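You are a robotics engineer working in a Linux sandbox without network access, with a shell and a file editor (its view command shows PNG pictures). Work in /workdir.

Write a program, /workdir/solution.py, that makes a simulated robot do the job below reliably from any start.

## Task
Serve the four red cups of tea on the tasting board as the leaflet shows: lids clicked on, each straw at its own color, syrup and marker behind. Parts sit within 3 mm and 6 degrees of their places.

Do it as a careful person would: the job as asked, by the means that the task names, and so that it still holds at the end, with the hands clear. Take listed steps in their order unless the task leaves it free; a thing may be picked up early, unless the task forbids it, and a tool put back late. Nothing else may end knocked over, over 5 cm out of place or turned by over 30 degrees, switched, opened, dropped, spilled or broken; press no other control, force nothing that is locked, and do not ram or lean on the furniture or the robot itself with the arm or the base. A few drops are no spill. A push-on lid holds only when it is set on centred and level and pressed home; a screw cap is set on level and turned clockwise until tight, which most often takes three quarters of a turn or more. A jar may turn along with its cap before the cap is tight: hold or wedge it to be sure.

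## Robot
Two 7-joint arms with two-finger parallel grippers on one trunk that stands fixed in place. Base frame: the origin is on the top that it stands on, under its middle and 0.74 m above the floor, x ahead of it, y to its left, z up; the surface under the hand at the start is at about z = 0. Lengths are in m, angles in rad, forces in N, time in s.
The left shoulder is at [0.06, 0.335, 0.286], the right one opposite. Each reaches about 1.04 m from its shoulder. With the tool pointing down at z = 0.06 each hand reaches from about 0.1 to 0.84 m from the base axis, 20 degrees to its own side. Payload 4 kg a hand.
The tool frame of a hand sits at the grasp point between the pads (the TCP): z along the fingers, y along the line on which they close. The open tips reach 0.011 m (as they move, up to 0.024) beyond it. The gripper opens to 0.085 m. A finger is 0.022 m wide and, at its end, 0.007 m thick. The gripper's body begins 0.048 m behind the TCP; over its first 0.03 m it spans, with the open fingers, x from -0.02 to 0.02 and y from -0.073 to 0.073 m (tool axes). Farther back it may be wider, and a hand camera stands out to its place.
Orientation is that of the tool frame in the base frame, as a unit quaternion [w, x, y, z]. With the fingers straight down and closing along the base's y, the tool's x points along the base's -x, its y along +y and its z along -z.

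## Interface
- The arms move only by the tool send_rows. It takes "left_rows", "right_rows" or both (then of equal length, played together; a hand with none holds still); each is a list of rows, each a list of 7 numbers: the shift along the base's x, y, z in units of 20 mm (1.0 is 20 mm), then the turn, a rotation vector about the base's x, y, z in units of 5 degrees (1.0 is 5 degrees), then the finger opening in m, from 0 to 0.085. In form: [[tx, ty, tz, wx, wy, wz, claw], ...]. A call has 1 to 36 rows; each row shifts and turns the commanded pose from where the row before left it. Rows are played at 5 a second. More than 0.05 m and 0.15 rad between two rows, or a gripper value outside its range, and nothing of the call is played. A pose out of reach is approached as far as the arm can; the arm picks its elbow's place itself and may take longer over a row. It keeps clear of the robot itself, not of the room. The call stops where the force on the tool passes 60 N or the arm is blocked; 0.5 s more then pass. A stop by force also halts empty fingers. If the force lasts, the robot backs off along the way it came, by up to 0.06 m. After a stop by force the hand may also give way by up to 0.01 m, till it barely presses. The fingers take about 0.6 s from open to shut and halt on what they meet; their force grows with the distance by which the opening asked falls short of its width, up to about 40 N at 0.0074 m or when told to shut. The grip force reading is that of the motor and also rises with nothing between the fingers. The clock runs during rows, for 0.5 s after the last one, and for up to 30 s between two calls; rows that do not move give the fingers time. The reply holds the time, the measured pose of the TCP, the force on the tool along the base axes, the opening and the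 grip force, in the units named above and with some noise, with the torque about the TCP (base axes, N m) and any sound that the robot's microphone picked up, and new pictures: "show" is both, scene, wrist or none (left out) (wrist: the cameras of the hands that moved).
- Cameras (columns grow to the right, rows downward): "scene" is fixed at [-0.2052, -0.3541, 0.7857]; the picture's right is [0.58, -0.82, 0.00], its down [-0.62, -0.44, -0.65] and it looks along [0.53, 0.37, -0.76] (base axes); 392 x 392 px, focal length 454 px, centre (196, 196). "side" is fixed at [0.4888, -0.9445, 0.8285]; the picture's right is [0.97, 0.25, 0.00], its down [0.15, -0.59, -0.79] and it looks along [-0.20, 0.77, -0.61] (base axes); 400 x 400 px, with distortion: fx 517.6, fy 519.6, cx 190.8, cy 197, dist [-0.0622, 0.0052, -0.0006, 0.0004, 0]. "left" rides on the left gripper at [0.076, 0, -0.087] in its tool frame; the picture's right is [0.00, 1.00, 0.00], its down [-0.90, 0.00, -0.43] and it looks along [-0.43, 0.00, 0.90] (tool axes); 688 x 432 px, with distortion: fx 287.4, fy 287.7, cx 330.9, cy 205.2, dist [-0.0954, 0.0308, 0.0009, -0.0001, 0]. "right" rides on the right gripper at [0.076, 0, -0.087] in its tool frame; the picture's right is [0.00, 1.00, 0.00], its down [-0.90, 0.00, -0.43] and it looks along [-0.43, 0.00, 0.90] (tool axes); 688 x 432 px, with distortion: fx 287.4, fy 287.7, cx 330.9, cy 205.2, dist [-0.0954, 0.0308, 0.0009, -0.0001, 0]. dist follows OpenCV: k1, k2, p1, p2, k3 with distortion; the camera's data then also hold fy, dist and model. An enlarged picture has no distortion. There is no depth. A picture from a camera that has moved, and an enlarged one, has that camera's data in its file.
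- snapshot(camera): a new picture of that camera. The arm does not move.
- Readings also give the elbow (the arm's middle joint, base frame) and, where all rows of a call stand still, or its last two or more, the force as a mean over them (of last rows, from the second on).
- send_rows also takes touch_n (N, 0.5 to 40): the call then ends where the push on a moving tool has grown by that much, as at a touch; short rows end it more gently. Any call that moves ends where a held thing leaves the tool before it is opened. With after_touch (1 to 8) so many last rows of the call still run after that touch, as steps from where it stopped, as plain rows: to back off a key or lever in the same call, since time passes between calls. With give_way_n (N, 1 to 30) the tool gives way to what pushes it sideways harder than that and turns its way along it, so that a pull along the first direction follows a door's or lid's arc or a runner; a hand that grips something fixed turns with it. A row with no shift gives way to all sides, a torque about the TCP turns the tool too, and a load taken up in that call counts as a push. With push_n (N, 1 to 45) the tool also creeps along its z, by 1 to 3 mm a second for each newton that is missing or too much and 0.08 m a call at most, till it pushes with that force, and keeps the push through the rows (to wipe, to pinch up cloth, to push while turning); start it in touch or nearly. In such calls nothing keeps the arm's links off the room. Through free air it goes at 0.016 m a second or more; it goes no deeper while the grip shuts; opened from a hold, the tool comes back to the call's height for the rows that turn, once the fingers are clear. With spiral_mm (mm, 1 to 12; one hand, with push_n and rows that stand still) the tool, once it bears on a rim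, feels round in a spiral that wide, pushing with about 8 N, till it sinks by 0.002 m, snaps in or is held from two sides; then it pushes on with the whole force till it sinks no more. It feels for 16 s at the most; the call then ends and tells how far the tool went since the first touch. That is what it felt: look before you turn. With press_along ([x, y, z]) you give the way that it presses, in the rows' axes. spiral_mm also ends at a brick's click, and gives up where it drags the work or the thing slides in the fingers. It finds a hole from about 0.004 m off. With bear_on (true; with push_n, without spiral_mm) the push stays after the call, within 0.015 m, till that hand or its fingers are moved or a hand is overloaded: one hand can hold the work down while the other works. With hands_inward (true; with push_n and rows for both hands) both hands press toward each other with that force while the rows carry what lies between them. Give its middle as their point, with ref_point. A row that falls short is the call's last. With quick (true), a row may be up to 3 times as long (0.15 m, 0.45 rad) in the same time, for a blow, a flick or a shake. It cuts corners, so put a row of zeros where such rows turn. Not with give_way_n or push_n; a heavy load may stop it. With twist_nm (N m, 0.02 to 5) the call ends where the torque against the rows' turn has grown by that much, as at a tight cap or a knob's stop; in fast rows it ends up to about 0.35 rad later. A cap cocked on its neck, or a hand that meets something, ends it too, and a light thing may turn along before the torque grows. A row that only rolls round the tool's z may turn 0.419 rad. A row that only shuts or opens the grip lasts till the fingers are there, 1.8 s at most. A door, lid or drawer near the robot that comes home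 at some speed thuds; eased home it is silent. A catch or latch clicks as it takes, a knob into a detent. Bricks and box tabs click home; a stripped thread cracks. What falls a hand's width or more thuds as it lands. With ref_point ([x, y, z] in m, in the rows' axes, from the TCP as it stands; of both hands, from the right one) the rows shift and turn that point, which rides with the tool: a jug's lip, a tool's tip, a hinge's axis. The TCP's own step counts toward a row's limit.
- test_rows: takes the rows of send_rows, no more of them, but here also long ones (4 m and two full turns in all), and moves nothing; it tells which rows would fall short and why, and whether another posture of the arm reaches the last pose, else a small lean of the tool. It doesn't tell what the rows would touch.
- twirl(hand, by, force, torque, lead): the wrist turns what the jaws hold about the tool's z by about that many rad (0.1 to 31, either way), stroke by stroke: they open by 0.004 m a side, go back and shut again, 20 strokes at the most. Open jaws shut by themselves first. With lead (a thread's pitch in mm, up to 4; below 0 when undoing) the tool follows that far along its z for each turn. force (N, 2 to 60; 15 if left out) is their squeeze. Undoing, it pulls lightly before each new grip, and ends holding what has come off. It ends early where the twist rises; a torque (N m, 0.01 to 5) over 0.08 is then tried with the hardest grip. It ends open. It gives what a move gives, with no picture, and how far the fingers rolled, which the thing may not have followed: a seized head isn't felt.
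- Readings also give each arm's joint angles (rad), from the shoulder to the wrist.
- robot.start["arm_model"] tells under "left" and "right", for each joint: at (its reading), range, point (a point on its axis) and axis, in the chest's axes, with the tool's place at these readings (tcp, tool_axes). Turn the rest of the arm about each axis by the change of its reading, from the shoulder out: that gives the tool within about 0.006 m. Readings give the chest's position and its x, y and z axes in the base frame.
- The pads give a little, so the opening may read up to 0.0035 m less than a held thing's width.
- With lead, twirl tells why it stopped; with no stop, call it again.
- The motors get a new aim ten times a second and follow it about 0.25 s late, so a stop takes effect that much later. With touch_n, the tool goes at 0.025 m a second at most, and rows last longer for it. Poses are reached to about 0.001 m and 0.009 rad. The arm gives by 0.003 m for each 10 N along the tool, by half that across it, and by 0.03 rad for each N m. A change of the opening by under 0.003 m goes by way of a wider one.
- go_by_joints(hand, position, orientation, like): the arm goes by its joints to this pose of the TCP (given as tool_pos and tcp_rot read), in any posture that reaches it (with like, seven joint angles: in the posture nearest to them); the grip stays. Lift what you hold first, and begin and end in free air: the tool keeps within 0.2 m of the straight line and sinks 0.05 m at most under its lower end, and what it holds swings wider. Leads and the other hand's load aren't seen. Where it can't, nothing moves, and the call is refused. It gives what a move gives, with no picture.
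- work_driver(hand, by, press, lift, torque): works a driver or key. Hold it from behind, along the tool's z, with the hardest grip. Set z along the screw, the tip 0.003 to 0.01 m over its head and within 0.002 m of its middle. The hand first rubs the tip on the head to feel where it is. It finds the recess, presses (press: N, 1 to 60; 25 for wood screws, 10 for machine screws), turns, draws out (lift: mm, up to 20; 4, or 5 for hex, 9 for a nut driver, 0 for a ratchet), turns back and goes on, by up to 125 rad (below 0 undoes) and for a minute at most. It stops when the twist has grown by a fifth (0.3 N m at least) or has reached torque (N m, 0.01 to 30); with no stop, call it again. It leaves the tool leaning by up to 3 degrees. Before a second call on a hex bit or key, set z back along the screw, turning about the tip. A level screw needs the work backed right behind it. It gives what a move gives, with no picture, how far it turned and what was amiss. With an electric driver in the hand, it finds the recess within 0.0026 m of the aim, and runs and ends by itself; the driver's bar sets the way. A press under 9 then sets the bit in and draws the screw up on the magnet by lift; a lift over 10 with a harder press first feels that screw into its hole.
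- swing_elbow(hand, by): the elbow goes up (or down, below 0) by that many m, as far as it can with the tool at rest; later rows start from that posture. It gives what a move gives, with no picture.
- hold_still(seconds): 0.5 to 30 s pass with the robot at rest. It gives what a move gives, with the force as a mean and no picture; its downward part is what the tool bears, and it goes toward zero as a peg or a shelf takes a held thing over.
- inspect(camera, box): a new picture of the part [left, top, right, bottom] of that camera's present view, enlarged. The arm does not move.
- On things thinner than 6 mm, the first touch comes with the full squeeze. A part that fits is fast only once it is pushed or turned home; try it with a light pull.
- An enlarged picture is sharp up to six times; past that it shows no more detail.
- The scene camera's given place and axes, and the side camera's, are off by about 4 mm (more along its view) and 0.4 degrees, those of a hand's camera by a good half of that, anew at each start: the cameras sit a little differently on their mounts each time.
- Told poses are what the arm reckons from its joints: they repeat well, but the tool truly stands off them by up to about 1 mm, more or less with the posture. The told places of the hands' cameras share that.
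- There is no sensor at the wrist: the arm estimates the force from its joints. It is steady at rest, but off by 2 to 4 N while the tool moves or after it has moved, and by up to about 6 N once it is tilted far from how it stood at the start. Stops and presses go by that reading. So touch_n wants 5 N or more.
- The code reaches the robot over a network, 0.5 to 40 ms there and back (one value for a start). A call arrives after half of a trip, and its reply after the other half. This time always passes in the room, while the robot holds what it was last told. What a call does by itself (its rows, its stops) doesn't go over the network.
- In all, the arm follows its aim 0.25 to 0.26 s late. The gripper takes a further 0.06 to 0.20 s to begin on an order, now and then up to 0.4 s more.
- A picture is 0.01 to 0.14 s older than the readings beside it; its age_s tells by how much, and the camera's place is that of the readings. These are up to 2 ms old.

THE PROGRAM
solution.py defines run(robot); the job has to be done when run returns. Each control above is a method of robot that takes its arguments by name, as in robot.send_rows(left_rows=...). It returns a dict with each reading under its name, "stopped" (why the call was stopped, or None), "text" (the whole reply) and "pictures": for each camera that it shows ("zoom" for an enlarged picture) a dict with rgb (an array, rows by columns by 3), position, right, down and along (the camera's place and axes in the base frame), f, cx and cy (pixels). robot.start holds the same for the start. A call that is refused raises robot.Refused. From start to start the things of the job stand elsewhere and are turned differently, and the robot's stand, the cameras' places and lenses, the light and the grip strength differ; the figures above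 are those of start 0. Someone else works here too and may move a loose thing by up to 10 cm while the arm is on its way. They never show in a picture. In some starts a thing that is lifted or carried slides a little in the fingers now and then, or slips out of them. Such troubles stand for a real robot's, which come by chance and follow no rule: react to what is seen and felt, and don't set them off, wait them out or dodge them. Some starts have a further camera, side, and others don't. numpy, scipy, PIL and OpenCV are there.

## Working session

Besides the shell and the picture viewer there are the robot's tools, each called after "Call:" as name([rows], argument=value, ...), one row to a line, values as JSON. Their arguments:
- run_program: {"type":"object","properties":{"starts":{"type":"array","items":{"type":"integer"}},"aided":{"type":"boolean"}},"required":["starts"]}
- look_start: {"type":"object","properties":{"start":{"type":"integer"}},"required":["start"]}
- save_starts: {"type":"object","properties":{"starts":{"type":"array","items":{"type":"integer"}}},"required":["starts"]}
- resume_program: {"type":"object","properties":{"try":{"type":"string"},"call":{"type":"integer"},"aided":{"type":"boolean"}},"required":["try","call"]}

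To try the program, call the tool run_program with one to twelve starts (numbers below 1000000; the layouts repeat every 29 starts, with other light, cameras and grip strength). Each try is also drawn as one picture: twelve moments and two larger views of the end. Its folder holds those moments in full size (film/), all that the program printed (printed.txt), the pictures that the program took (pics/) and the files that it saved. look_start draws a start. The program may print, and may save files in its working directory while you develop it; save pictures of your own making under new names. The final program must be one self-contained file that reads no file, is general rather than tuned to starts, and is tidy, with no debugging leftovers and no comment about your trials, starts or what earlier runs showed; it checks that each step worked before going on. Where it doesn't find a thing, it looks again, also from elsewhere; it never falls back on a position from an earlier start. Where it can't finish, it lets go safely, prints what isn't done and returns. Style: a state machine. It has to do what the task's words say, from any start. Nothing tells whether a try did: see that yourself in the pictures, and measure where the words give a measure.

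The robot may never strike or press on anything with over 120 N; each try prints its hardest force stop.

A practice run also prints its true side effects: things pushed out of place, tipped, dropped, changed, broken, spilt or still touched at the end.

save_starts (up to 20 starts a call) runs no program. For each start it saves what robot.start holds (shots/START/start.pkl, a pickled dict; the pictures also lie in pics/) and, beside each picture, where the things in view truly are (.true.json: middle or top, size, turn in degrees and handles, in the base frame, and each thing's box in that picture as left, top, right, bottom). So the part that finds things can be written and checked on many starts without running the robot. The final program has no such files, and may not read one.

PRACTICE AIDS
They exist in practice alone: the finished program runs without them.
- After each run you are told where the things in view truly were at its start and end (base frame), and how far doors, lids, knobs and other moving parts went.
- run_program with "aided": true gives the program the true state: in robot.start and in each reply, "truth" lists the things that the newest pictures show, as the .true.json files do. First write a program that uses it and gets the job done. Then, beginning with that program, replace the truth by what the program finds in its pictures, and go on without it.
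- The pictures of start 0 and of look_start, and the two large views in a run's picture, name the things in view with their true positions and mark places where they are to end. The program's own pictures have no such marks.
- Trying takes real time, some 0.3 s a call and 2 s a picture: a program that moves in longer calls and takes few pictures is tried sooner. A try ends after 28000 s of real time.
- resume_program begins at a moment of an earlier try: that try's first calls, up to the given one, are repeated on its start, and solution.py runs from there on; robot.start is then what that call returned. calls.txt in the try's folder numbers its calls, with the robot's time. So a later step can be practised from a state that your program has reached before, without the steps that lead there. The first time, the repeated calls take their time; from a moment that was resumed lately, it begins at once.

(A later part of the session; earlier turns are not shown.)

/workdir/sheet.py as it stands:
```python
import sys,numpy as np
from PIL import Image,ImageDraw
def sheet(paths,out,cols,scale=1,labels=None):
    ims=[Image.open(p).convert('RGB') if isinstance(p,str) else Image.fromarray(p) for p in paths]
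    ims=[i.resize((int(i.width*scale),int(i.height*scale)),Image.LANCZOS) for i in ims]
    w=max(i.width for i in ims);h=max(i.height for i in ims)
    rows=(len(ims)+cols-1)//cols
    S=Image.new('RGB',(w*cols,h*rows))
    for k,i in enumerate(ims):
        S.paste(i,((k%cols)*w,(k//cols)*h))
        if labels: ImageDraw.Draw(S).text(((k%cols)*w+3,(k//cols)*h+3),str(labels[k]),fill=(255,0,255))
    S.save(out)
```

```bash
cd /workdir && cat src/k_job.py
```

```text
# ---------------------------------------------------------------------------------------------
# The state machine
# ---------------------------------------------------------------------------------------------

MOST_STEPS, MOST_SETBACKS, MOST_SETBACKS_FOR_A_PART = 300, 12, 10


class State(enum.Enum):
    SURVEY = enum.auto()
    CHOOSE = enum.auto()
    APPROACH = enum.auto()
    GRASP = enum.auto()
    CARRY = enum.auto()
    AIM = enum.auto()
    INSERT = enum.auto()
    RELEASE = enum.auto()
    REVIEW = enum.auto()
    FINISH = enum.auto()
    RECOVER = enum.auto()
    SEARCH = enum.auto()
    OFFER = enum.auto()
    TAKE = enum.auto()
    SET_DOWN = enum.auto()
    DONE = enum.auto()


class Job:
    """Each state is a method of the same name that returns the next state."""

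    def __init__(self, robot):
        self.robot = robot
        self.arms = [Arm(robot, "right"), Arm(robot, "left")]
        self.scene = Scene()
        self.planner = Planner(self.scene, self.arms)
        self.plan = None            # the move that is under way
        self.hold = None            # the part in the fingers, in tool coordinates
        self.hover_view = None
        self.place_yaw = self.goal = None
        self.setbacks = self.misses = 0

    def run(self):
        state = State.SURVEY
        for step in itertools.count():
            if state is State.DONE:
                return
            if step > MOST_STEPS or self.setbacks > MOST_SETBACKS:
                state = State.FINISH
            try:
                state = getattr(self, state.name.lower())()
            except (Setback, self.robot.Refused) as setback:
                print(f"{state.name.lower()}: {setback}")
                self.setbacks += 1
                state = State.DONE if state is State.FINISH else State.RECOVER

    # ----- the part in hand -----

    @property
    def held(self):
        """The held part in the base frame."""
        return self.hold and self.hold.carried(self.arm.pos, self.arm.axes)

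    @property
    def gripping(self):
        return self.hold and self.arm.width > (self.plan.grip.width + self.plan.grip.squeeze) / 2

    def check_grip(self):
        if not self.gripping:
            raise Setback(f"the {self.plan.part.kind.name} has left the fingers")

    def close_on(self, arm, body, grip):
        """Grip a body and return the hold; the fingers centre it and turn it square to them."""
        arm.grip(grip.squeeze)
        if abs(arm.width - grip.width) > 0.003:
            raise Setback(f"the fingers closed to {arm.width} m on the {self.plan.part.kind.name}")
        hold = body.relative_to(arm.pos, arm.axes)
        height, axes = gripped_height(hold), Pose(UP, 0.0, slant(hold)).axes.T
        return Body(PINCHED_CUP if body.shape is CUP else body.shape,
                    hold.at(height) * (1, 0, 1) - height * axes[:, 2], axes)

    def see_held(self):
        """Measure how the part sits in the fingers."""
        arm, held = self.arm, self.held
        view = arm.look(held, 0.012)
        pivot = held.at(gripped_height(self.hold) + 0.004)
        kept, slid = (fit(held, [view], freedoms(shift, turn, arm.axes), pivot) for shift, turn in (
            ((0.0004, 0.0004, 0.0004), (0.004, 0.004, 0)), ((0.002, 0.0004, 0.004), (0.004, 0.08, 0))))
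        seen = slid if slid.support > kept.support + 0.04 else kept
        if seen.support < 0.3:
            raise Setback(f"the {self.plan.part.kind.name} can't be made out in the fingers")
        self.hold = seen.body.relative_to(arm.pos, arm.axes)

    # ----- moving and looking -----

    def tool_points(self):
        if self.hold is None:
            return hand_points(self.arm.opening)
        return np.concatenate([hand_points(self.plan.grip.width), self.hold.surface()])

    def obstacles(self):
        return [TABLE, *self.scene.obstacles(*([self.plan.part] if self.hold else []))]

    def raised_clear(self, pose):
        """The pose, raised till the hand and what it holds are clear of everything."""
        points, obstacles = self.tool_points(), self.obstacles()
        while clearance(pose.carry(points), obstacles) < 0.02 and pose.pos[2] < 0.4:
            pose = pose.moved(0.005 * UP)
        return pose

    def rise(self):
        pose = self.arm.pose
        self.arm.shift(max(self.raised_clear(pose).pos[2] - pose.pos[2], 0.02) * UP)

    def follow_route(self, goals):
        """Go to the first of the goals that a route leads to, and return it."""
        arm = self.arm
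        if arm.askew:
            arm.unwind(MEETING_POINT)
        for goal in goals:
            if legs := self.planner.route(arm, goal, self.tool_points(), self.obstacles()):
                arm.go(legs, 0.6 if self.hold else 1.0)
                return goal
        return None

    def travel(self, goals):
        """The same, with a second try from a better posture."""
        goals = list(itertools.islice(goals, 6))
        reached = self.follow_route(goals)
        if not reached:
            if self.hold:
                self.arm.read(self.robot.swing_elbow(hand=self.arm.side, by=0.3))
            else:
                self.park(self.arm)
            reached = self.follow_route(goals)
        if not reached:
            raise Setback(f"the {self.arm.side} arm has no way there")
        return reached

    def park(self, arm):
        """Take an empty hand to its side."""
        self.arm = arm
        there = np.linalg.norm(arm.pos - arm.rest.pos) < 0.07 or (
            not arm.askew and self.follow_route([arm.rest]))
        if not there or abs(arm.joints[2]) > 0.6:
            arm.unwind(arm.rest.pos)

    def use(self, arm):
        """Work with this arm from now on; the other one waits at its side."""
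        self.park(self.planner.other(arm))
        self.arm = arm
        if arm.wound_up:
            self.park(arm)

    def use_arm_for(self, point):
        self.use(min(self.arms, key=lambda arm: abs(apart(point, arm.shoulder) - 0.4)
                     + 0.12 * (arm is not self.arm)))

    def view_from(self, point, height, yaw):
        if not self.hold:
            self.arm.opening = FULLY_OPEN
        self.travel(self.planner.vantages(self.arm, point, height, yaw))
        return self.arm.look()

    def views_round(self, point, height, body=None):
        """Pictures of a point from above and from three sides, as far as the hand gets there."""
        self.use_arm_for(point)
        self.arm.opening, views = FULLY_OPEN, []
        for turn, aside in ((0.0, 0.4), (1.0, 0.0), (2.0, 0.4), (4.0, 0.4)):
            yaw = self.arm.sign * turn
            vantages = self.planner.vantages(self.arm, point - aside * height * level(yaw), height, yaw)
            if self.follow_route(itertools.islice(vantages, 4)):
                views.append(self.arm.look(body, 0.03))
        return views

    def find_board(self):
        """Look for the board from above till it shows; returns the views."""
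        views = []
        spots = [np.array([0.28, y, 0.0]) for y in (-0.15, 0.1, -0.4)]
        for spot in ([self.scene.board.foot] if self.scene.board else []) + spots:
            views.append(self.view_from(spot, 0.45, 0.0))
            if self.scene.track_board(views[-1:], self.held):
                return views
        raise Setback("the board is nowhere to be seen")

    def see_part(self, views, leeway):
        """Refit the planned part.  If it isn't there, it is lost from now on."""
        part = self.plan.part
        seen = self.scene.sight(part, views, leeway)
        if seen.support > 0.35:
            part.body = seen.body
        else:
            part.setbacks[self.arm] += 1
            self.scene.lose(part)
        return seen.support > 0.35

    def see_seated(self, seat, views):
        """Check a seated part; if the views leave doubt, find the board anew and look all round."""
        if self.scene.shows_seated(seat, views):
            return True
        self.find_board()
        body = seat.part.body
        if self.scene.shows_seated(seat, self.views_round(body.middle, 0.27, body)):
            return True
        self.scene.lose(seat.part)
        return False

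    # ----- the states of the plain course -----

    def survey(self):
        """Calibrate both cameras on the board and find every part."""
        views = []
        for arm in self.arms:
            self.use(arm)
            if self.scene.board is None:
                views += self.find_board()
            rings, side = self.scene.board.foot, np.array([0.0, arm.sign, 0.0])
            views.append(self.view_from(rings + 0.2 * side + (0.08, 0, 0), 0.44, 0.0))
            close = [self.view_from(rings + shift * side + (ahead, 0, 0), 0.31, arm.sign * yaw)
                     for ahead, shift, yaw in ((0.06, 0.05, 0.0), (0.0, 0.02, 1.57), (-0.03, 0.07, 3.0))]
            if not (self.scene.calibrate(arm, close) and self.scene.track_board(close)):
                self.scene.board = None
                raise Setback("the views of the board don't agree")
            views += close
        more = [(rings + (ahead, aside, 0), yaw) for yaw in (0.0, 1.57)
                for ahead, aside in ((0.17, -0.2), (-0.05, -0.3), (-0.05, 0.25), (0.17, 0.1))]
        while missing := self.scene.take_stock(views):
            if not more:
                print("not found:", ", ".join(kind.name for kind in missing))
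                break
            spot, yaw = more.pop(0)
            self.use_arm_for(spot)
            views.append(self.view_from(spot, 0.33, self.arm.sign * yaw))
        return State.CHOOSE

    def choose(self):
        """Take up the first step of the leaflet that is not done."""
        if self.scene.lost:
            return State.SEARCH
        for kind in LEAFLET_ORDER:
            seats = [seat for seat in self.scene.seats if seat.kind is kind and not seat.part
                     and (not seat.below or seat.below.part)]
            parts = [part for part in self.scene.free_parts(kind)
                     if sum(part.setbacks.values()) < MOST_SETBACKS_FOR_A_PART]
            self.plan = seats and parts and self.planner.next_plan(seats, parts, self.arm)
            if self.plan:
                self.use(self.plan.arm)
                return State.APPROACH
        return State.REVIEW

    def approach(self):
        """Hover over the part and look at it."""
        plan, arm, part = self.plan, self.arm, self.plan.part
        arm.opening, hovers = plan.grip.opening, {}
        for cost, yaw in self.planner.pick_yaws(arm, part, plan.hold, plan.grip)[:6]:
            if cost < math.inf:
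                pose = pose_gripping(plan.hold, part.body, yaw)
                lift = part.block.top + 0.025 - pose.carry(plan.grip.points)[:, 2].min()
                hovers[self.raised_clear(pose.moved(lift * UP))] = yaw
        self.plan = plan._replace(yaw=hovers[self.travel(hovers)])
        self.hover_view = arm.look(part.body, 0.016)
        if not self.see_part([self.hover_view], 0.004):
            return State.SEARCH
        if part.kind is STRAWS and not self.scene.check_colour(part, self.hover_view):
            return State.CHOOSE
        return State.GRASP

    def grasp(self):
        """Go down round the part, look once more, grip it and lift it."""
        plan, arm, part = self.plan, self.arm, self.plan.part
        goal = plan.pick_pose()
        arm.settle(goal.lifted_to(arm.pos[2]), tolerance=0.0008)
        if arm.feel((goal.pos[2] + 0.001 - arm.pos[2]) * UP) and arm.pos[2] > goal.pos[2] + 0.002:
            raise Setback(f"the fingers met something on their way round the {part.kind.name}")
        arm.ease_off()
        view = arm.look(part.body)
        if not (self.see_part([view], 0.001) and self.see_part([self.hover_view, view], 0.001)):
            return State.SEARCH
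        arm.settle(plan.pick_pose(), tolerance=0.0006)
        self.hold, self.misses = self.close_on(arm, part.body, plan.grip), 0
        if plan.hands_over and part.kind is STRAWS and gripped_height(self.hold) > STRAW.height / 2:
            self.hold = self.hold.flipped()
        arm.shift(0.035 * UP, 0.008)
        return State.OFFER if plan.hands_over else State.CARRY

    def carry(self):
        """Bring the part to where the camera sees both it and its place."""
        (_, arm, part, seat, _, grip, _), stands = self.plan, {}
        foot = self.scene.target(seat).foot + (seat.kind.entry + 0.025) * UP
        for cost, yaw in self.planner.place_yaws(arm, seat, part, self.hold, grip)[:6]:
            if cost < math.inf:
                pose = self.raised_clear(pose_holding(self.hold, foot, yaw))
                for _ in range(4):
                    pose = self.raised_clear(pose.moved(LOOK_AHEAD / 4 * level(yaw)))
                stands[pose] = yaw
        if not stands:
            return State.SET_DOWN
        self.place_yaw = stands[self.travel(stands)]
        self.check_grip()
        return State.AIM

    def aim(self):
        """Measure the part in the fingers and its place, with one camera from one pose."""
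        seat, scene, arm = self.plan.seat, self.scene, self.arm
        self.see_held()
        if abs(slant(self.hold) - arm.pose.pitch) > 0.1:
            return State.CARRY
        target = scene.target(seat)
        stack = [seat.below.part] if seat.below else []
        seen = fit(target, [arm.look(target)], freedoms((0.002, 0.002, 0.0007)),
                   blockers=[*scene.blockers(self.plan.part, *stack), self.held])
        if seen.support < 0.35:
            self.find_board()
            raise Setback(f"the place for {seat.name} was not where it had been")
        self.goal = seen.body.foot
        return State.INSERT

    def insert(self):
        """Line the part up, lower it till it touches, and press a lid home."""
        seat, kind, arm = self.plan.seat, self.plan.seat.kind, self.arm
        over = pose_holding(self.hold, self.goal + (kind.entry + 0.006) * UP, self.place_yaw)
        arm.go([arm.line(arm.pose, over.lifted_to(arm.pos[2]))], 0.5)
        if arm.feel((over.pos[2] - arm.pos[2]) * UP):
            raise Setback(f"{seat.name} met something on its way down")
        arm.settle(over, self.hold.foot)
        arm.feel((self.goal[2] + kind.home - 0.005 - self.held.foot[2]) * UP, 0.003)
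        self.check_grip()
        short = self.held.foot[2] - self.goal[2] - kind.home
        if short > 0.003 + (kind.entry - kind.home) / 4:
            raise Setback(f"{seat.name} stopped {short:.4f} m short")
        if kind is LIDS and not arm.press_till_click():
            raise Setback(f"{seat.name} did not click")
        return State.RELEASE

    def release(self):
        """Let go, draw back and see how the part sits."""
        seat, part, arm = self.plan.seat, self.plan.part, self.arm
        arm.ease_off()
        arm.grip(self.plan.grip.opening)
        part.body = Body(part.kind.shape, self.goal + part.kind.home * UP)
        seat.part, self.hold, self.plan = part, None, None
        self.rise()
        return State.CHOOSE if self.see_seated(seat, [arm.look(part.body)]) else State.SEARCH

    def review(self):
        """Look over the board once more; a straw in its place vouches for its lid and cup."""
        seats = [seat for seat in self.scene.seats if seat.part and seat.kind not in (CUPS, LIDS)]
        views = self.views_round(self.scene.board.foot, 0.33) if seats else []
        return State.FINISH if all(self.see_seated(seat, views) for seat in seats) else State.SEARCH

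    def finish(self):
        """Say what is not done, let go and take the hands away."""
        for seat in self.scene.seats:
            if not seat.part:
                print(f"not done: {seat.name}")
        if not self.scene.seats:
            print("not done: anything")
        if self.gripping:
            self.set_down()
        self.hold = None
        self.rise()
        self.use(self.arm)
        self.park(self.arm)
        return State.DONE

    # ----- the states that put things right -----

    def recover(self):
        """Get clear after a setback, then try again with or without the part in hand."""
        plan = self.plan
        if not self.scene.seats:
            return State.SURVEY
        if not plan:
            return State.CHOOSE
        plan.part.setbacks[plan.arm] += 1
        if self.gripping:
            self.misses += 1
            self.rise()
            return State.SET_DOWN if self.misses > 3 else State.OFFER if plan.hands_over else State.CARRY
        if not self.hold:
            plan.part.failed_picks.append(plan.pick_pose())
        plan.part.body, self.hold = self.held or plan.part.body, None
        self.arm.grip(plan.grip.opening)
        self.scene.lose(plan.part)
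        return State.SEARCH

    def search(self):
        """Look for a lost part round where it was last, then farther off."""
        scene, part, self.plan = self.scene, self.scene.lost[0], None
        last = at_height(part.body.middle, 0.03)
        self.rise()
        for centre in [last, *(last + 0.18 * level(angle) for angle in YAWS[::6])]:
            views = self.views_round(centre, 0.3)
            scene.track_board(views)
            if any(scene.confirm(part, guess, self.views_round(guess.middle, 0.25, guess))
                   for guess in scene.guesses(part, views, centre)):
                break
        else:
            print(f"a {part.kind.name} is nowhere to be seen")
        scene.lost.remove(part)
        return State.CHOOSE

    def offer(self):
        """Hold out a part that was picked up lying, with its top toward the other hand."""
        arm = self.arm
        for pose in self.planner.offers(arm, self.hold):
            if self.follow_route([replace(pose, pitch=0.0)]) and arm.go_by_joints(pose, arm.joints):
                self.check_grip()
                self.see_held()
                return State.TAKE
        raise Setback(f"the {arm.side} hand can't hold out the {self.plan.part.kind.name}")

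    def take(self):
        """Let the other hand take the offered part by its top."""
        giver, taker, grip = self.arm, self.planner.other(self.arm), self.plan.part.kind.grip
        hold, opening = self.reach_for(taker), self.plan.grip.opening
        try:
            body = self.held
            for distance, leeway in ((0.05, 0.003), (0.0, 0.001)):
                frame = frame_gripping(hold, body)
                if taker.feel(frame.pos + distance * body.axes[:, 2] - taker.pos):
                    raise Setback("the hands met")
                seen = fit(body, [taker.look(body)], freedoms((leeway,) * 3, (0.02, 0.02, 0), body.axes),
                           body.middle)
                if seen.support < 0.3:
                    raise Setback(f"the offered {self.plan.part.kind.name} can't be made out")
                body = seen.body
                frame = frame_gripping(hold, body)
                taker.settle(Frame(frame.pos + distance * body.axes[:, 2], frame.axes), tolerance=0.0006)
            self.hold, self.arm = self.close_on(taker, body, grip), taker
            self.plan = self.plan._replace(arm=taker, hold=hold, grip=grip)
        finally:
            empty = self.planner.other(self.arm)
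            empty.grip(opening if empty is giver else grip.opening)
            empty.shift(-0.09 * empty.axes[:, 2])
            empty.unwind(empty.rest.pos)
            self.arm.unwind(MEETING_POINT)
        return State.CARRY

    def reach_for(self, taker):
        """Bring a hand before the offered part; returns the hold in which it is to take it."""
        offered, holds = self.held, self.planner.taking_holds(self.plan, self.held)
        taker.grip(self.plan.part.kind.grip.opening)
        for hold in holds[:6]:
            frame = frame_gripping(hold, offered)
            if taker.go_by_joints(Frame(frame.pos + 0.1 * offered.axes[:, 2], frame.axes),
                                  like=[0.2, 0.3, 0.0, 1.6, 0.0, 1.4, 0.0]):
                return hold
        raise Setback(f"the {taker.side} hand can't reach the offered part")

    def set_down(self):
        """Put the part on a free spot of the table near its place, to be picked up anew."""
        arm, part = self.arm, self.plan.part
        hovers = self.planner.free_spots(self.plan, self.hold)
        self.follow_route(map(self.raised_clear, itertools.islice(hovers, 12)))
        arm.feel(-(arm.pose.carry(self.tool_points())[:, 2].min() + 0.004) * UP, 0.008)
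        arm.ease_off()
        part.body, self.hold = replace(self.held, shape=part.kind.shape), None
        arm.grip(self.plan.grip.opening)
        self.scene.lose(part)
        return State.SEARCH


def run(robot):
    Job(robot).run()
```

```bash
cd /workdir && cat src/z_debug.py src/y_drop.py src/w_straws.py src/w_lids.py src/w_sticks.py ed.py sm.sh rl.sh lg.sh dv.py fin.py scn.py; ls runs | tail -30
```

```text
# ---- debug ----
import pickle, time, traceback
_log = open('log.txt', 'w'); _G = {'truth': {}, 'n': 0, 'clock': 0, 'job': None, 'views': [], 'state': ''}
def L(*a): _print(f"{_G['clock']:6.1f}", *a, file=_log, flush=True)
def _mm(v): return np.round(np.asarray(v, float) * 1000, 1).tolist()
_print = print
def print(*a): _print(*a); L('!!', *a)
class _Robot:
    def __init__(s, r): s.r = r; s.start = r.start; s.Refused = r.Refused; s.note(r.start)
    def note(s, rep):
        _G['clock'] = rep.get('clock', _G['clock'])
        if rep.get('truth'): _G['truth'] = rep['truth']
    def __getattr__(s, name):
        def call(**k):
            _G['n'] += 1
            if _G['n'] > 1600: raise RuntimeError('call cap')
            try: rep = getattr(s.r, name)(**k)
            except s.Refused as e: L(f"   #{_G['n']} REFUSED", name, str(e)[:200]); raise
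            s.note(rep)
            if name == 'test_rows':
                if 'fall short' in rep['text'] and _G.get('lt') != _G['clock']: _G['lt'] = _G['clock']; L('   test:', rep['text'][:200].replace('\n', ' | '))
                return rep
            extra = [l for l in rep['text'].split('\n') if not l.startswith(('clock', 'left', 'right', 'chest'))]
            if name == 'send_rows':
                sd = 'left' if 'left_rows' in k else 'right'; rows = k[sd + '_rows']
                L(f"   #{_G['n']} {sd[0]} {len(rows)}r", _mm(rep[sd + '_tool_pos']), 'F', rep[sd + '_contact_force'], 'w', rep[sd + '_width'], rep[sd + '_grip_force'], 'el', round(rep[sd + '_elbow'][2], 2), np.round(rep[sd + '_joint angles'], 2).tolist() if len(rows) > 9 else '', {x: k[x] for x in k if 'rows' not in x} or '', ' | '.join(extra).replace('the force on the tool changed by as much as was asked', 'TOUCH').replace("; the commanded pose now lies on the row's line as far along as the tool got", '')[:200])
            elif name in ('swing_elbow', 'go_by_joints'):
                sd = k['hand']; L(f"   #{_G['n']} {name}", k.get('by', ''), _mm(rep[sd + '_tool_pos']), 'el', rep[sd + '_elbow'], np.round(rep[sd + '_joint angles'], 2).tolist(), ' | '.join(extra)[:200])
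            return rep
        return call
def _near(body):
    name = {CUP: 'sample cup', PINCHED_CUP: 'sample cup', LID: 'cup lid', STRAW: 'straw', BOTTLE: 'bottle', MARKER: 'marker', BOARD: 'board'}.get(body.shape)
    c = body.at(body.shape.height / 2)
    ts = [t for t in _G['truth'] or [] if name and name in t['name']]
    if not ts: return ''
    t = min(ts, key=lambda t: np.linalg.norm(t['centre'] - c))
    return f"true {_mm(t['centre'])} tilt {t['tilt']} err {_mm(c - t['centre'])}"
_names = {CUP: 'cup', PINCHED_CUP: 'pcup', LID: 'lid', STRAW: 'straw', BOTTLE: 'bottle', MARKER: 'marker', BOARD: 'board', RING: 'ring', BIG_HOLE: 'big', SMALL_HOLE: 'small'}
_fit = fit
def fit(body, views, freedom, pivot=None, blockers=()):
    r = _fit(body, views, freedom, pivot, blockers)
    if _G['state'] not in ('survey',) and not _G.get('quiet'):
        L('   fit', _names[body.shape], [v.n for v in views], round(float(r.support), 2), _mm(r.body.foot), 'd', _mm(r.body.foot - body.foot), 'lean', np.round(np.degrees(r.body.axes[:2, 2]), 1).tolist(), _near(r.body))
        _G['fits'].append((_G['state'], _names[body.shape], [v.n for v in views], r.body.foot, r.body.axes, r.support, body.foot, body.axes))
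    return r
_G['fits'] = []
_sightings, _standing = Scene.sightings, Scene.standing
def _st(self, *a):
    _G['quiet'] = True; r = _standing(self, *a); _G['quiet'] = False
    return r
def _si(self, part, views, centre, reach, hints):
    _G['quiet'] = True; r = list(_sightings(self, part, views, centre, reach, hints)); _G['quiet'] = False
    _G.setdefault('finds', []).append(dict(kind=part.kind.name, label=part.label, views=[v.n for v in views], centre=centre, reach=reach, hints=[(h.foot, h.axes) for h in hints], truth=_G['truth'],
        board=(self.board.foot, self.board.axes), stands=[vars(b) for b in self.stands], parts=[(p.kind.name, p.label, p.body.foot, p.body.axes) for p in self.parts]))
    for s in r[:3 if reach > 0.1 else 1]:
        L('   sight', reach, part.kind.name, [v.n for v in views], round(float(s.support), 2), _mm(s.body.middle), 'lean', round(math.degrees(s.body.lean)), _near(s.body))
    if r: _G['fits'].append((_G['state'], _names[r[0].body.shape], [v.n for v in views], r[0].body.foot, r[0].body.axes, r[0].support, 0, 0))
    return iter(r)
Scene.sightings, Scene.standing = _si, _st
_cc = Scene.check_colour
def _cl(self, straw, view):
    L('   colour', straw.label, {k: round(float(v), 2) for k, v in colours_at([view], np.linspace(straw.body.at(0.03), straw.body.at(0.09), 12)).items()})
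    return _cc(self, straw, view)
Scene.check_colour = _cl
_vinit = View.__init__
def _vi(self, picture, arm):
    _vinit(self, picture, arm); self.n = len(_G['views'])
    p = {k: v for k, v in picture.items() if k != 'rgb'}
    _G['views'].append(dict(pic=p, png=cv2.imencode('.png', picture['rgb'])[1], side=arm.side, pos=arm.pos, axes=arm.axes, width=arm.width, truth=_G['truth'], state=_G['state'], call=_G['n']))
View.__init__ = _vi
def _wrap(name):
    f = getattr(Job, name)
    def g(self):
        _G['state'] = name; p = self.plan; _G[name] = _G.get(name, 0) + 1
        L(name.upper(), *([p.seat.name, p.arm.side, 'cost', round(p.cost, 1), 'yaw', round(p.yaw, 2), 'slant', round(slant(p.hold), 2), 'h', round(gripped_height(p.hold), 3), _mm(p.part.body.foot), 'lean', round(p.part.body.lean, 2)] if name == 'approach' else []))
        r = f(self)
        if name == 'survey':
            for a in self.arms: L('   fix', a.side, _mm(a.camera_fix), a.colour_gains.round(2))
            for q in self.scene.parts: L('   part', q.kind.name, q.label, _mm(q.body.foot))
        return r
    setattr(Job, name, g)
_np = Planner.next_plan
def _npl(self, seats, parts, active):
    r = _np(self, seats, parts, active)
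    for p in parts:
        if p.astray and (not r or not r.part.astray):
            L('   NOPLAN', p.kind.name, _mm(p.body.middle), 'lean', round(math.degrees(p.body.lean)))
            sc = self.scene; _G.setdefault('noplan', []).append(dict(part=sc.parts.index(p), seated=[sc.parts.index(s.part) if s.part else None for s in sc.seats], board=(sc.board.foot, sc.board.axes), parts=[(q.kind.name, q.label, q.body.foot, q.body.axes) for q in sc.parts], view=len(_G['views']) - 1))
    return r
Planner.next_plan = _npl
for _s in State:
    if _s is not State.DONE: _wrap(_s.name.lower())
def run(robot):
    robot = _Robot(robot); job = _G['job'] = Job(robot); t = time.process_time()
    try: job.run()
    except Exception: L(traceback.format_exc()); _print(traceback.format_exc()[-600:])
    _print(_verdict(robot, job))
    _print('calls', _G['n'], 'views', len(_G['views']), 'clock', _G['clock'], 'cpu', round(time.process_time() - t), 'setbacks', job.setbacks)
    pickle.dump(dict(views=_G['views'], fits=_G['fits'], finds=_G.get('finds', []), noplan=_G.get('noplan', []), fix={a.side: a.camera_fix for a in job.arms}, gains={a.side: a.colour_gains for a in job.arms}), open('dump.pkl', 'wb'))

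def _verdict(robot, job):
    return 'searches %d' % _G.get('search', 0)


# ---- practice only: let go of parts in mid-carry and record how they land ----
_rng = np.random.default_rng(int(time.time() * 1000) % 2 ** 31)
_get = _Robot.__getattr__
def _ga(s, name):
    call = _get(s, name)
    if name != 'send_rows': return call
    def g(**k):
        job = _G['job']
        if _G['state'] in ('carry',) and job.hold and _G.get('want') and _G['want'](job):
            key = job.arm.side + '_rows'; rows = k[key]; i = int(_rng.integers(min(3, len(rows) - 1), len(rows)))
            claw = rows[0][6]; kind = job.plan.part.kind
            rows = [list(r) for r in rows[:i + 3]]
            for r in rows[i:]: r[6] = min(job.plan.grip.width + 0.006, 0.085)
            call(**{key: rows})
            rep = dict(call(**{key: [[0, 0, 0, 0, 0, 0, claw]]}))
            rep['stopped'] = 'the held thing left the tool'; _G['drops'] = _G.get('drops', 0) + 1
            _G['dropped'] = _G.get('dropped', []) + [job.plan.part]
            L('   DROP', kind.name, i, len(k[key]))
            return rep
        return call(**k)
    return g
_Robot.__getattr__ = _ga
_G['want'] = lambda job: job.plan.part.kind is STRAWS and job.plan.part not in _G.get('dropped', [])
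_choose = Job.choose
def _ch(self):
    r = _choose(self)
    return State.FINISH if r is State.APPROACH and self.plan.part.kind is SYRUP else r
Job.choose = _ch
MOST_SETBACKS = 16
_G['want'] = lambda job: job.plan.part.kind is LIDS and _G.get('dropped', []).count(job.plan.part) < 1
LEAFLET_ORDER_ALL = LEAFLET_ORDER
_choose = Job.choose
def _ch(self):
    r = _choose(self)
    return State.FINISH if r is State.APPROACH and self.plan.part.kind is STRAWS else r
Job.choose = _ch
MOST_SETBACKS = 30
_G['want'] = lambda job: job.plan.part.kind in (SYRUP, MARKERS) and _G.get('dropped', []).count(job.plan.part) < 1 or job.plan.part.kind is STRAWS and _G.get('drops', 0) < 2 and job.plan.part not in _G.get('dropped', [])
MOST_SETBACKS = 20
def sub(path, old, new):
    path='/workdir/src/'+path
    s=open(path).read(); assert s.count(old)==1, (path, old[:70], s.count(old)); open(path,'w').write(s.replace(old,new))
def between(path, a, b, new):
    path='/workdir/src/'+path
    s=open(path).read(); assert s.count(a)==1, (path,a,s.count(a)); i=s.index(a); j=s.index(b,i+len(a)) if b else len(s)
    open(path,'w').write(s[:i]+new+s[j:])
#!/bin/bash
# sm.sh RUN : the recovery story of a run
grep -E "NOPLAN|DRAG|DROP|SET_DOWN|sight|OFFER|TAKE|NUDGE|!!|REFUSED|Traceback|Error|APPROACH.*lean (0\.[1-9]|[1-9])|leant|limit" runs/$1/log.txt | grep -v "not done\|sight 0.2\|held thing left" | tr -d ',' | sed -E 's/  */ /g; s/; the commanded pose.*//; s/stopped in row [0-9]+ \([a-z]+ hand\)://' | cut -c1-${2:-150}
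#!/bin/bash
# rl.sh RUN from to : part of a run's log
sed -n "${2:-1},${3:-80}p" /workdir/runs/$1/log.txt | tr -d ',' | sed 's/  */ /g; s/the force on the tool changed by as much as was asked/TOUCH/' | cut -c1-${4:-200}
#!/bin/bash
# lg.sh RUN pattern before after [max] [width]
grep -n -m${5:-1} -B${3:-5} -A${4:-5} -E "$2" /workdir/runs/$1/log.txt | tr -d ',' | sed -E 's/  */ /g; s/ el [0-9.]+ (\[[^]]*\])?//; s/stopped in row ([0-9]+) \([a-z]+ hand\):/row\1/; s/; the commanded pose.*//; s/\{.touch_n.: 6\}/T/' | cut -c1-${6:-170}
# dv.py RUN cols scale view[:fitindex]... : pictures of a run with the fitted outlines
from off import *
import sys
D=Dump(sys.argv[1]); ims=[]
for a in sys.argv[4:]:
    n,*k=a.split(':'); v=D.view(int(n)); b=D.bodies(int(n))
    ims.append(draw(v,[] if k==['x'] else [b[int(k[0])]] if k else b[-1:],mask=False))
sheet(ims,'a.png',int(sys.argv[2]),float(sys.argv[3]),sys.argv[4:])
# fin.py RUN... : the review pictures of runs, cropped round the board
from off import *
import sys
ims=[];names=[]
for run in sys.argv[1:]:
    D=Dump(run); ns=[i for i,v in enumerate(D.d['views']) if v['state']=='review'][-4:]
    seats=[f for f in D.fits if f[0]=='review']
    if not seats: print(run,'no review'); continue
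    pts=np.array([f[3]+(0,0,z) for f in seats for z in (0.0,0.08)])
    best=None
    for n in ns[::-1]:
        v=D.view(n); p=v.lens.project(pts); sh=v.shows(pts).mean()
        sc=sh+0.0005*np.ptp(p,axis=0).max()+0.3*np.hypot(*(v.lens.origin-pts.mean(0))[:2])
        if best is None or sc>best[0]: best=(sc,v,p)
    _,v,p=best; c=(p.min(0)+p.max(0))/2; s=int(np.ptp(p,axis=0).max()*1.25)+30
    im=cv2.getRectSubPix(v.rgb.astype(np.uint8),(s,s),(float(c[0]),float(c[1])))
    ims.append(cv2.resize(im,(400,400),interpolation=cv2.INTER_CUBIC)); names.append(run)
sheet(ims,'a.png',4,1.0,names)
# scenes for offline planning tests
from off import *
import os
class Rob:
    Refused=RuntimeError
    def __init__(s,n): s.start=pickle.load(open(f'shots/{n}/start.pkl','rb'))
def scene_of(run):
    f=f'runs/{run}/scene.pkl'
    D=Dump(run)
    if not os.path.exists(f):
        vs=[D.view(n) for n in range(len(D.d['views'])) if D.d['views'][n]['state']=='survey']
        sc=Scene(); sc.track_board(vs[-3:]); sc.take_stock(vs)
        pickle.dump(dict(board=(sc.board.foot,sc.board.axes),stands=[vars(b) for b in sc.stands],parts=[(p.kind.name,p.label,p.body.foot,p.body.axes) for p in sc.parts],
          clutter=sc.clutter.tree.data,seats=[s.label for s in sc.seats if s.kind is STRAWS]),open(f,'wb'))
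    d=pickle.load(open(f,'rb')); sc=Scene(); K={k.name:k for k in LEAFLET_ORDER}
    sc.board=Body(BOARD,*d['board']); sc.stands=[Block(**b) for b in d['stands']]
    sc.parts=[Part(K[k],Body(K[k].shape,f,a),l) for k,l,f,a in d['parts']]
    r=sc.stands[0]; sc.leaflets=Leaflets(r.centre+0.045*level(r.yaw),level(r.yaw))
    sc.clutter=Clutter.__new__(Clutter); sc.clutter.tree=spatial.cKDTree(d['clutter'])
    hole=lambda sh,sp: Body(sh,np.array([*sp,0.0]))
    sc.seats=[Seat('bottle',SYRUP,hole=hole(BIG_HOLE,BIG_HOLE_SPOT)),Seat('marker',MARKERS,hole=hole(SMALL_HOLE,SMALL_HOLE_SPOT))]
    for i,(sp,c) in enumerate(zip(RING_SPOTS,d['seats'])):
        cup=Seat('cup',CUPS,i,hole=hole(RING,sp)); lid=Seat('lid',LIDS,below=cup); sc.seats+=[cup,lid,Seat('straw',STRAWS,c,below=lid)]
    rob=Rob(0); arms=[Arm(rob,'right'),Arm(rob,'left')]
    for a in arms: a.pos,a.axes=a.rest.pos,a.rest.axes
    return sc,Planner(sc,arms)
def fill(sc,kind,count=4):
    for seat in [s for s in sc.seats if s.kind is kind and not s.part][:count]:
        p=[p for p in sc.free_parts(kind) if p.label==seat.label][0]
        p.body=Body(kind.shape,sc.target(seat).foot+kind.home*UP); seat.part=p
023_start26
023_start27
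024_start12
024_start4
024_start5
025_start22
025_start5
026_start22
027_start22
027_start5
028_start20
028_start23
028_start28
029_start49
029_start50
029_start52
029_start53
029_start54
029_start55
029_start56
029_start57
030_start0
031_start0
032_start1
032_start2
032_start3
033_start6
033_start7
033_start8
033_start9
```

```bash
cd /workdir && ./sm.sh 033_start6 170; echo; ./sm.sh 033_start7 170
```

```text
 381.3 sight 0.05 lid [50 51 52 53] 0.76 [222.3 -311.4 5.8] lean 1 true [223.0 -311.0 7.0] tilt 0 err [-0.7 -0.4 -1.2]
 443.6 DROP straw 10 27
 478.1 sight 0.05 straw [65 66 67 68] 0.87 [300.4 -165.0 20.6] lean 67 true [301.0 -165.0 21.0] tilt 67 err [-0.6 0.0 -0.4]
 501.5 APPROACH the yellow straw right cost 12.1 yaw 5.73 slant 1.43 h 0.089 [337.7 -187.9 2.4] lean 1.18
 510.5 !! grasp: the fingers closed to 0.0 m on the straw
 550.3 sight 0.05 straw [75 76 77 78] 0.88 [304.1 -164.2 19.8] lean 112 true [304.0 -166.0 20.0] tilt 68 err [0.1 1.8 -0.2]
 550.3 APPROACH the yellow straw right cost 19.9 yaw 5.77 slant 1.64 h 0.09 [342.5 -185.8 2.2] lean 1.19
 572.2 !! grasp: the fingers closed to 0.0 m on the straw
 610.7 sight 0.05 straw [85 86 87 88] 0.88 [303.2 -165.2 19.9] lean 68 true [303.0 -166.0 20.0] tilt 68 err [0.2 0.8 -0.1]
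 630.6 APPROACH the yellow straw left cost 25.4 yaw 5.78 slant 1.63 h 0.09 [341.8 -186.3 2.0] lean 1.18
 647.9 !! grasp: the fingers closed to 0.0 m on the straw
 682.8 sight 0.05 straw [95 96 97 98] 0.85 [303.3 -166.0 19.6] lean 111 true [305.0 -166.0 20.0] tilt 69 err [-1.7 -0.0 -0.4]
 682.8 APPROACH the yellow straw left cost 32.4 yaw 5.78 slant 1.65 h 0.09 [342.1 -187.6 2.5] lean 1.2
 703.8 !! grasp: the fingers closed to 0.0 m on the straw
 739.7 sight 0.05 straw [105 106 107 108] 0.87 [303.8 -166.1 19.3] lean 111 true [305.0 -166.0 20.0] tilt 69 err [-1.2 -0.1 -0.7]
 739.7 NOPLAN straw [303.8 -166.1 19.3] lean 69
 766.5 DROP straw 14 15
 806.6 sight 0.05 straw [115 116 117 118] 0.76 [157.4 -162.2 77.8] lean 1 true [158.0 -162.0 80.0] tilt 0 err [-0.6 -0.2 -2.2]
 848.7 NOPLAN straw [303.8 -166.1 19.3] lean 69
 884.9 DROP straw 23 27
 918.0 sight 0.05 straw [130 131 132 133] 0.82 [228.0 18.1 34.3] lean 90 true [228.0 17.0 35.0] tilt 90 err [0.0 1.1 -0.7]
 918.0 APPROACH the green straw right cost 14.1 yaw 4.86 slant 1.32 h 0.084 [235.2 -28.8 34.2] lean 1.57
 938.0 OFFER
 952.6 TAKE
1025.0 sight 0.05 straw [142 143 144 145] 0.79 [242.4 -47.9 34.4] lean 90 true [242.0 -49.0 35.0] tilt 90 err [0.4 1.1 -0.6]
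1044.4 APPROACH the green straw left cost 7.0 yaw 2.37 slant -1.56 h 0.03 [276.4 -81.0 34.1] lean 1.56
1060.3 OFFER
1072.0 TAKE
1125.4 NOPLAN straw [303.8 -166.1 19.3] lean 69
1145.0 DROP straw 15 30
1182.8 sight 0.05 straw [160 161 162 163] 0.71 [293.8 -197.5 2.7] lean 90 true [294.0 -199.0 3.0] tilt 90 err [-0.2 1.5 -0.3]
1182.8 NOPLAN straw [303.8 -166.1 19.3] lean 69
1182.8 NOPLAN straw [293.8 -197.5 2.7] lean 90

 19.4 !! survey: the right arm stopped: out of reach
 415.5 DROP straw 26 30
 454.1 sight 0.05 straw [58 59 60 61] 0.74 [309.3 -55.0 29.3] lean 90 true [306.0 -56.0 35.0] tilt 90 err [3.3 1.0 -5.7]
 454.1 NOPLAN straw [309.3 -55.0 29.3] lean 90
 484.3 DROP straw 8 14
 518.3 sight 0.05 straw [68 69 70 71] 0.82 [317.5 -3.3 34.1] lean 90 true [316.0 -3.0 35.0] tilt 90 err [1.5 -0.3 -0.9]
 538.7 APPROACH the yellow straw left cost 8.8 yaw 2.04 slant -1.82 h 0.067 [339.2 -45.6 34.1] lean 1.57
 552.5 OFFER
 559.1 TAKE
 601.3 NOPLAN straw [309.3 -55.0 29.3] lean 90
 621.9 DROP straw 10 27
 659.7 sight 0.05 straw [86 87 88 89] 0.86 [354.2 -77.0 32.0] lean 94 true [353.0 -76.0 33.0] tilt 86 err [1.2 -1.0 -1.0]
 677.3 APPROACH the green straw left cost 6.6 yaw 2.22 slant -1.51 h 0.009 [382.9 -114.7 28.9] lean 1.51
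 696.9 OFFER
 708.8 !! offer: the straw can't be made out in the fingers
 710.0 OFFER
 716.1 !! offer: the straw can't be made out in the fingers
 717.4 OFFER
 723.7 !! offer: the straw can't be made out in the fingers
 724.9 OFFER
 731.3 !! offer: the straw can't be made out in the fingers
 732.5 SET_DOWN
 789.5 sight 0.05 straw [100 101 102 103] 0.64 [276.2 -220.7 1.6] lean 90 true [276.0 -221.0 3.0] tilt 90 err [0.2 0.3 -1.4]
 811.5 APPROACH the green straw right cost 10.7 yaw -1.56 slant -1.81 h 0.032 [275.6 -173.2 1.3] lean 1.56
 824.6 OFFER
 838.5 TAKE
 871.6 #550 REFUSED go_by_joints it found no way there; nothing moved
 885.0 !! insert: the green straw met something on its way down
 890.8 !! insert: the green straw met something on its way down
 896.9 !! insert: the green straw met something on its way down
 902.9 !! insert: the green straw met something on its way down
 904.0 SET_DOWN
 952.8 sight 0.05 straw [121 122 123 124] 0.74 [250.6 174.4 2.0] lean 90 true [251.0 174.0 3.0] tilt 90 err [-0.4 0.4 -1.0]
 973.9 APPROACH the green straw right cost 10.2 yaw -0.52 slant -1.82 h 0.018 [209.4 198.1 2.0] lean 1.57
 995.4 OFFER
1011.9 TAKE
1044.3 #645 REFUSED go_by_joints it found no way there; nothing moved
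1066.3 NOPLAN straw [309.3 -55.0 29.3] lean 90
1092.9 DROP straw 20 27
1130.1 sight 0.05 straw [139 140 141 142] 0.7 [210.0 -61.7 73.1] lean 159 true [235.0 30.0 71.0] tilt 179 err [-25.0 -91.7 2.1]
1148.0 APPROACH the blue straw left cost 5.3 yaw 5.92 slant 0.0 h 0.075 [225.6 -67.7 28.6] lean 0.36
1193.3 sight 0.05 straw [148 149 150 151] 0.28 [35.7 -80.5 119.8] lean 143 true [235.0 30.0 71.0] tilt 179 err [-199.3 -110.5 48.8]
1257.3 sight 0.05 straw [160 161 162 163] 0.37 [260.8 -65.3 75.4] lean 161 true [320.0 -57.0 35.0] tilt 90 err [-59.2 -8.3 40.4]
1278.2 sight 0.05 straw [164 165 166 167] 0.39 [230.6 -66.0 11.0] lean 170 true [320.0 -57.0 35.0] tilt 90 err [-89.4 -9.0 -24.0]
1323.5 sight 0.05 straw [172 173 174 175] 0.18 [255.1 -70.8 66.2] lean 159 true [320.0 -57.0 35.0] tilt 90 err [-64.9 -13.8 31.2]
1344.6 sight 0.05 straw [176 177 178 179] 0.38 [255.2 -69.6 58.6] lean 18 true [320.0 -57.0 35.0] tilt 90 err [-64.8 -12.6 23.6]
1365.8 sight 0.05 straw [180 181 182 183] 0.23 [258.8 -62.6 52.3] lean 11 true [320.0 -57.0 35.0] tilt 90 err [-61.2 -5.6 17.3]
1410.7 sight 0.05 straw [188 189 190 191] 0.44 [224.2 -67.2 34.7] lean 165 true [320.0 -57.0 35.0] tilt 90 err [-95.8 -10.2 -0.3]
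1410.7 !! a straw is nowhere to be seen
1410.7 NOPLAN straw [309.3 -55.0 29.3] lean 90
```

```bash
cd /workdir && cat off.py; python3 dv.py 033_start6 3 0.7 65 66 67 68 69 70
```

```text
import pickle, numpy as np, cv2, types
import sol
from sol import *
from sheet import sheet
def fake(fix=None,gains=None):
    return types.SimpleNamespace(camera_fix=np.zeros(6) if fix is None else fix, colour_gains=np.ones(3) if gains is None else gains)
def mkview(pic,arm,pos,axes,width):
    arm.pos,arm.axes,arm.width=np.array(pos),axes,width
    return View(pic,arm)
def old(run,name,arm,side='left'):
    d=pickle.load(open(f'runs/{run}/{name}.pkl','rb')); r=d[2]; w,x,y,z=r[side+'_tcp_rot']
    return mkview(d[0],arm,r[side+'_tool_pos'],Rotation.from_quat([x,y,z,w]).as_matrix(),r[side+'_width']),d[1]
def draw(view,bodies,blockers=(),up=1,crop=None,mask=True):
    im=view.rgb.copy()
    if mask: im[...,1]=np.where(view.clear>0,im[...,1],im[...,1]*0.7+50)
    im=cv2.resize(im.astype(np.uint8),None,fx=up,fy=up,interpolation=cv2.INTER_CUBIC)
    allp=[]
    for b in bodies:
        e=Edges(b,view,blockers)
        for p in e.pixels: cv2.circle(im,tuple(np.round(((p+0.5)*up-0.5)*16).astype(int).tolist()),14,(255,0,255),-1,cv2.LINE_AA,4)
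        allp.append(view.lens.project(b.at(b.shape.height/2)))
    if crop:
        c=(np.mean(allp,0)*up).astype(int); im=cv2.getRectSubPix(im,(crop,crop),(float(c[0]),float(c[1])))
    return im
def mm(v): return np.round(np.asarray(v)*1000,2)
SH={'cup':CUP,'pcup':PINCHED_CUP,'lid':LID,'straw':STRAW,'bottle':BOTTLE,'marker':MARKER,'board':BOARD,'ring':RING,'big':BIG_HOLE,'small':SMALL_HOLE}
class Dump:
    def __init__(s,run):
        s.d=pickle.load(open(f'runs/{run}/dump.pkl','rb')); s.arms={k:fake(s.d['fix'][k],s.d['gains'][k]) for k in s.d['fix']}
        s.fits=s.d['fits']
    def view(s,n):
        x=s.d['views'][n]; p=dict(x['pic'],rgb=cv2.imdecode(x['png'],1))
        v=mkview(p,s.arms[x['side']],x['pos'],x['axes'],x['width']); v.truth=x['truth']; v.state=x['state']; v.n=n; v.side=x['side']; return v
    def bodies(s,n): return [Body(SH[f[1]],f[3],f[4]) for f in s.fits if n in f[2]]
```

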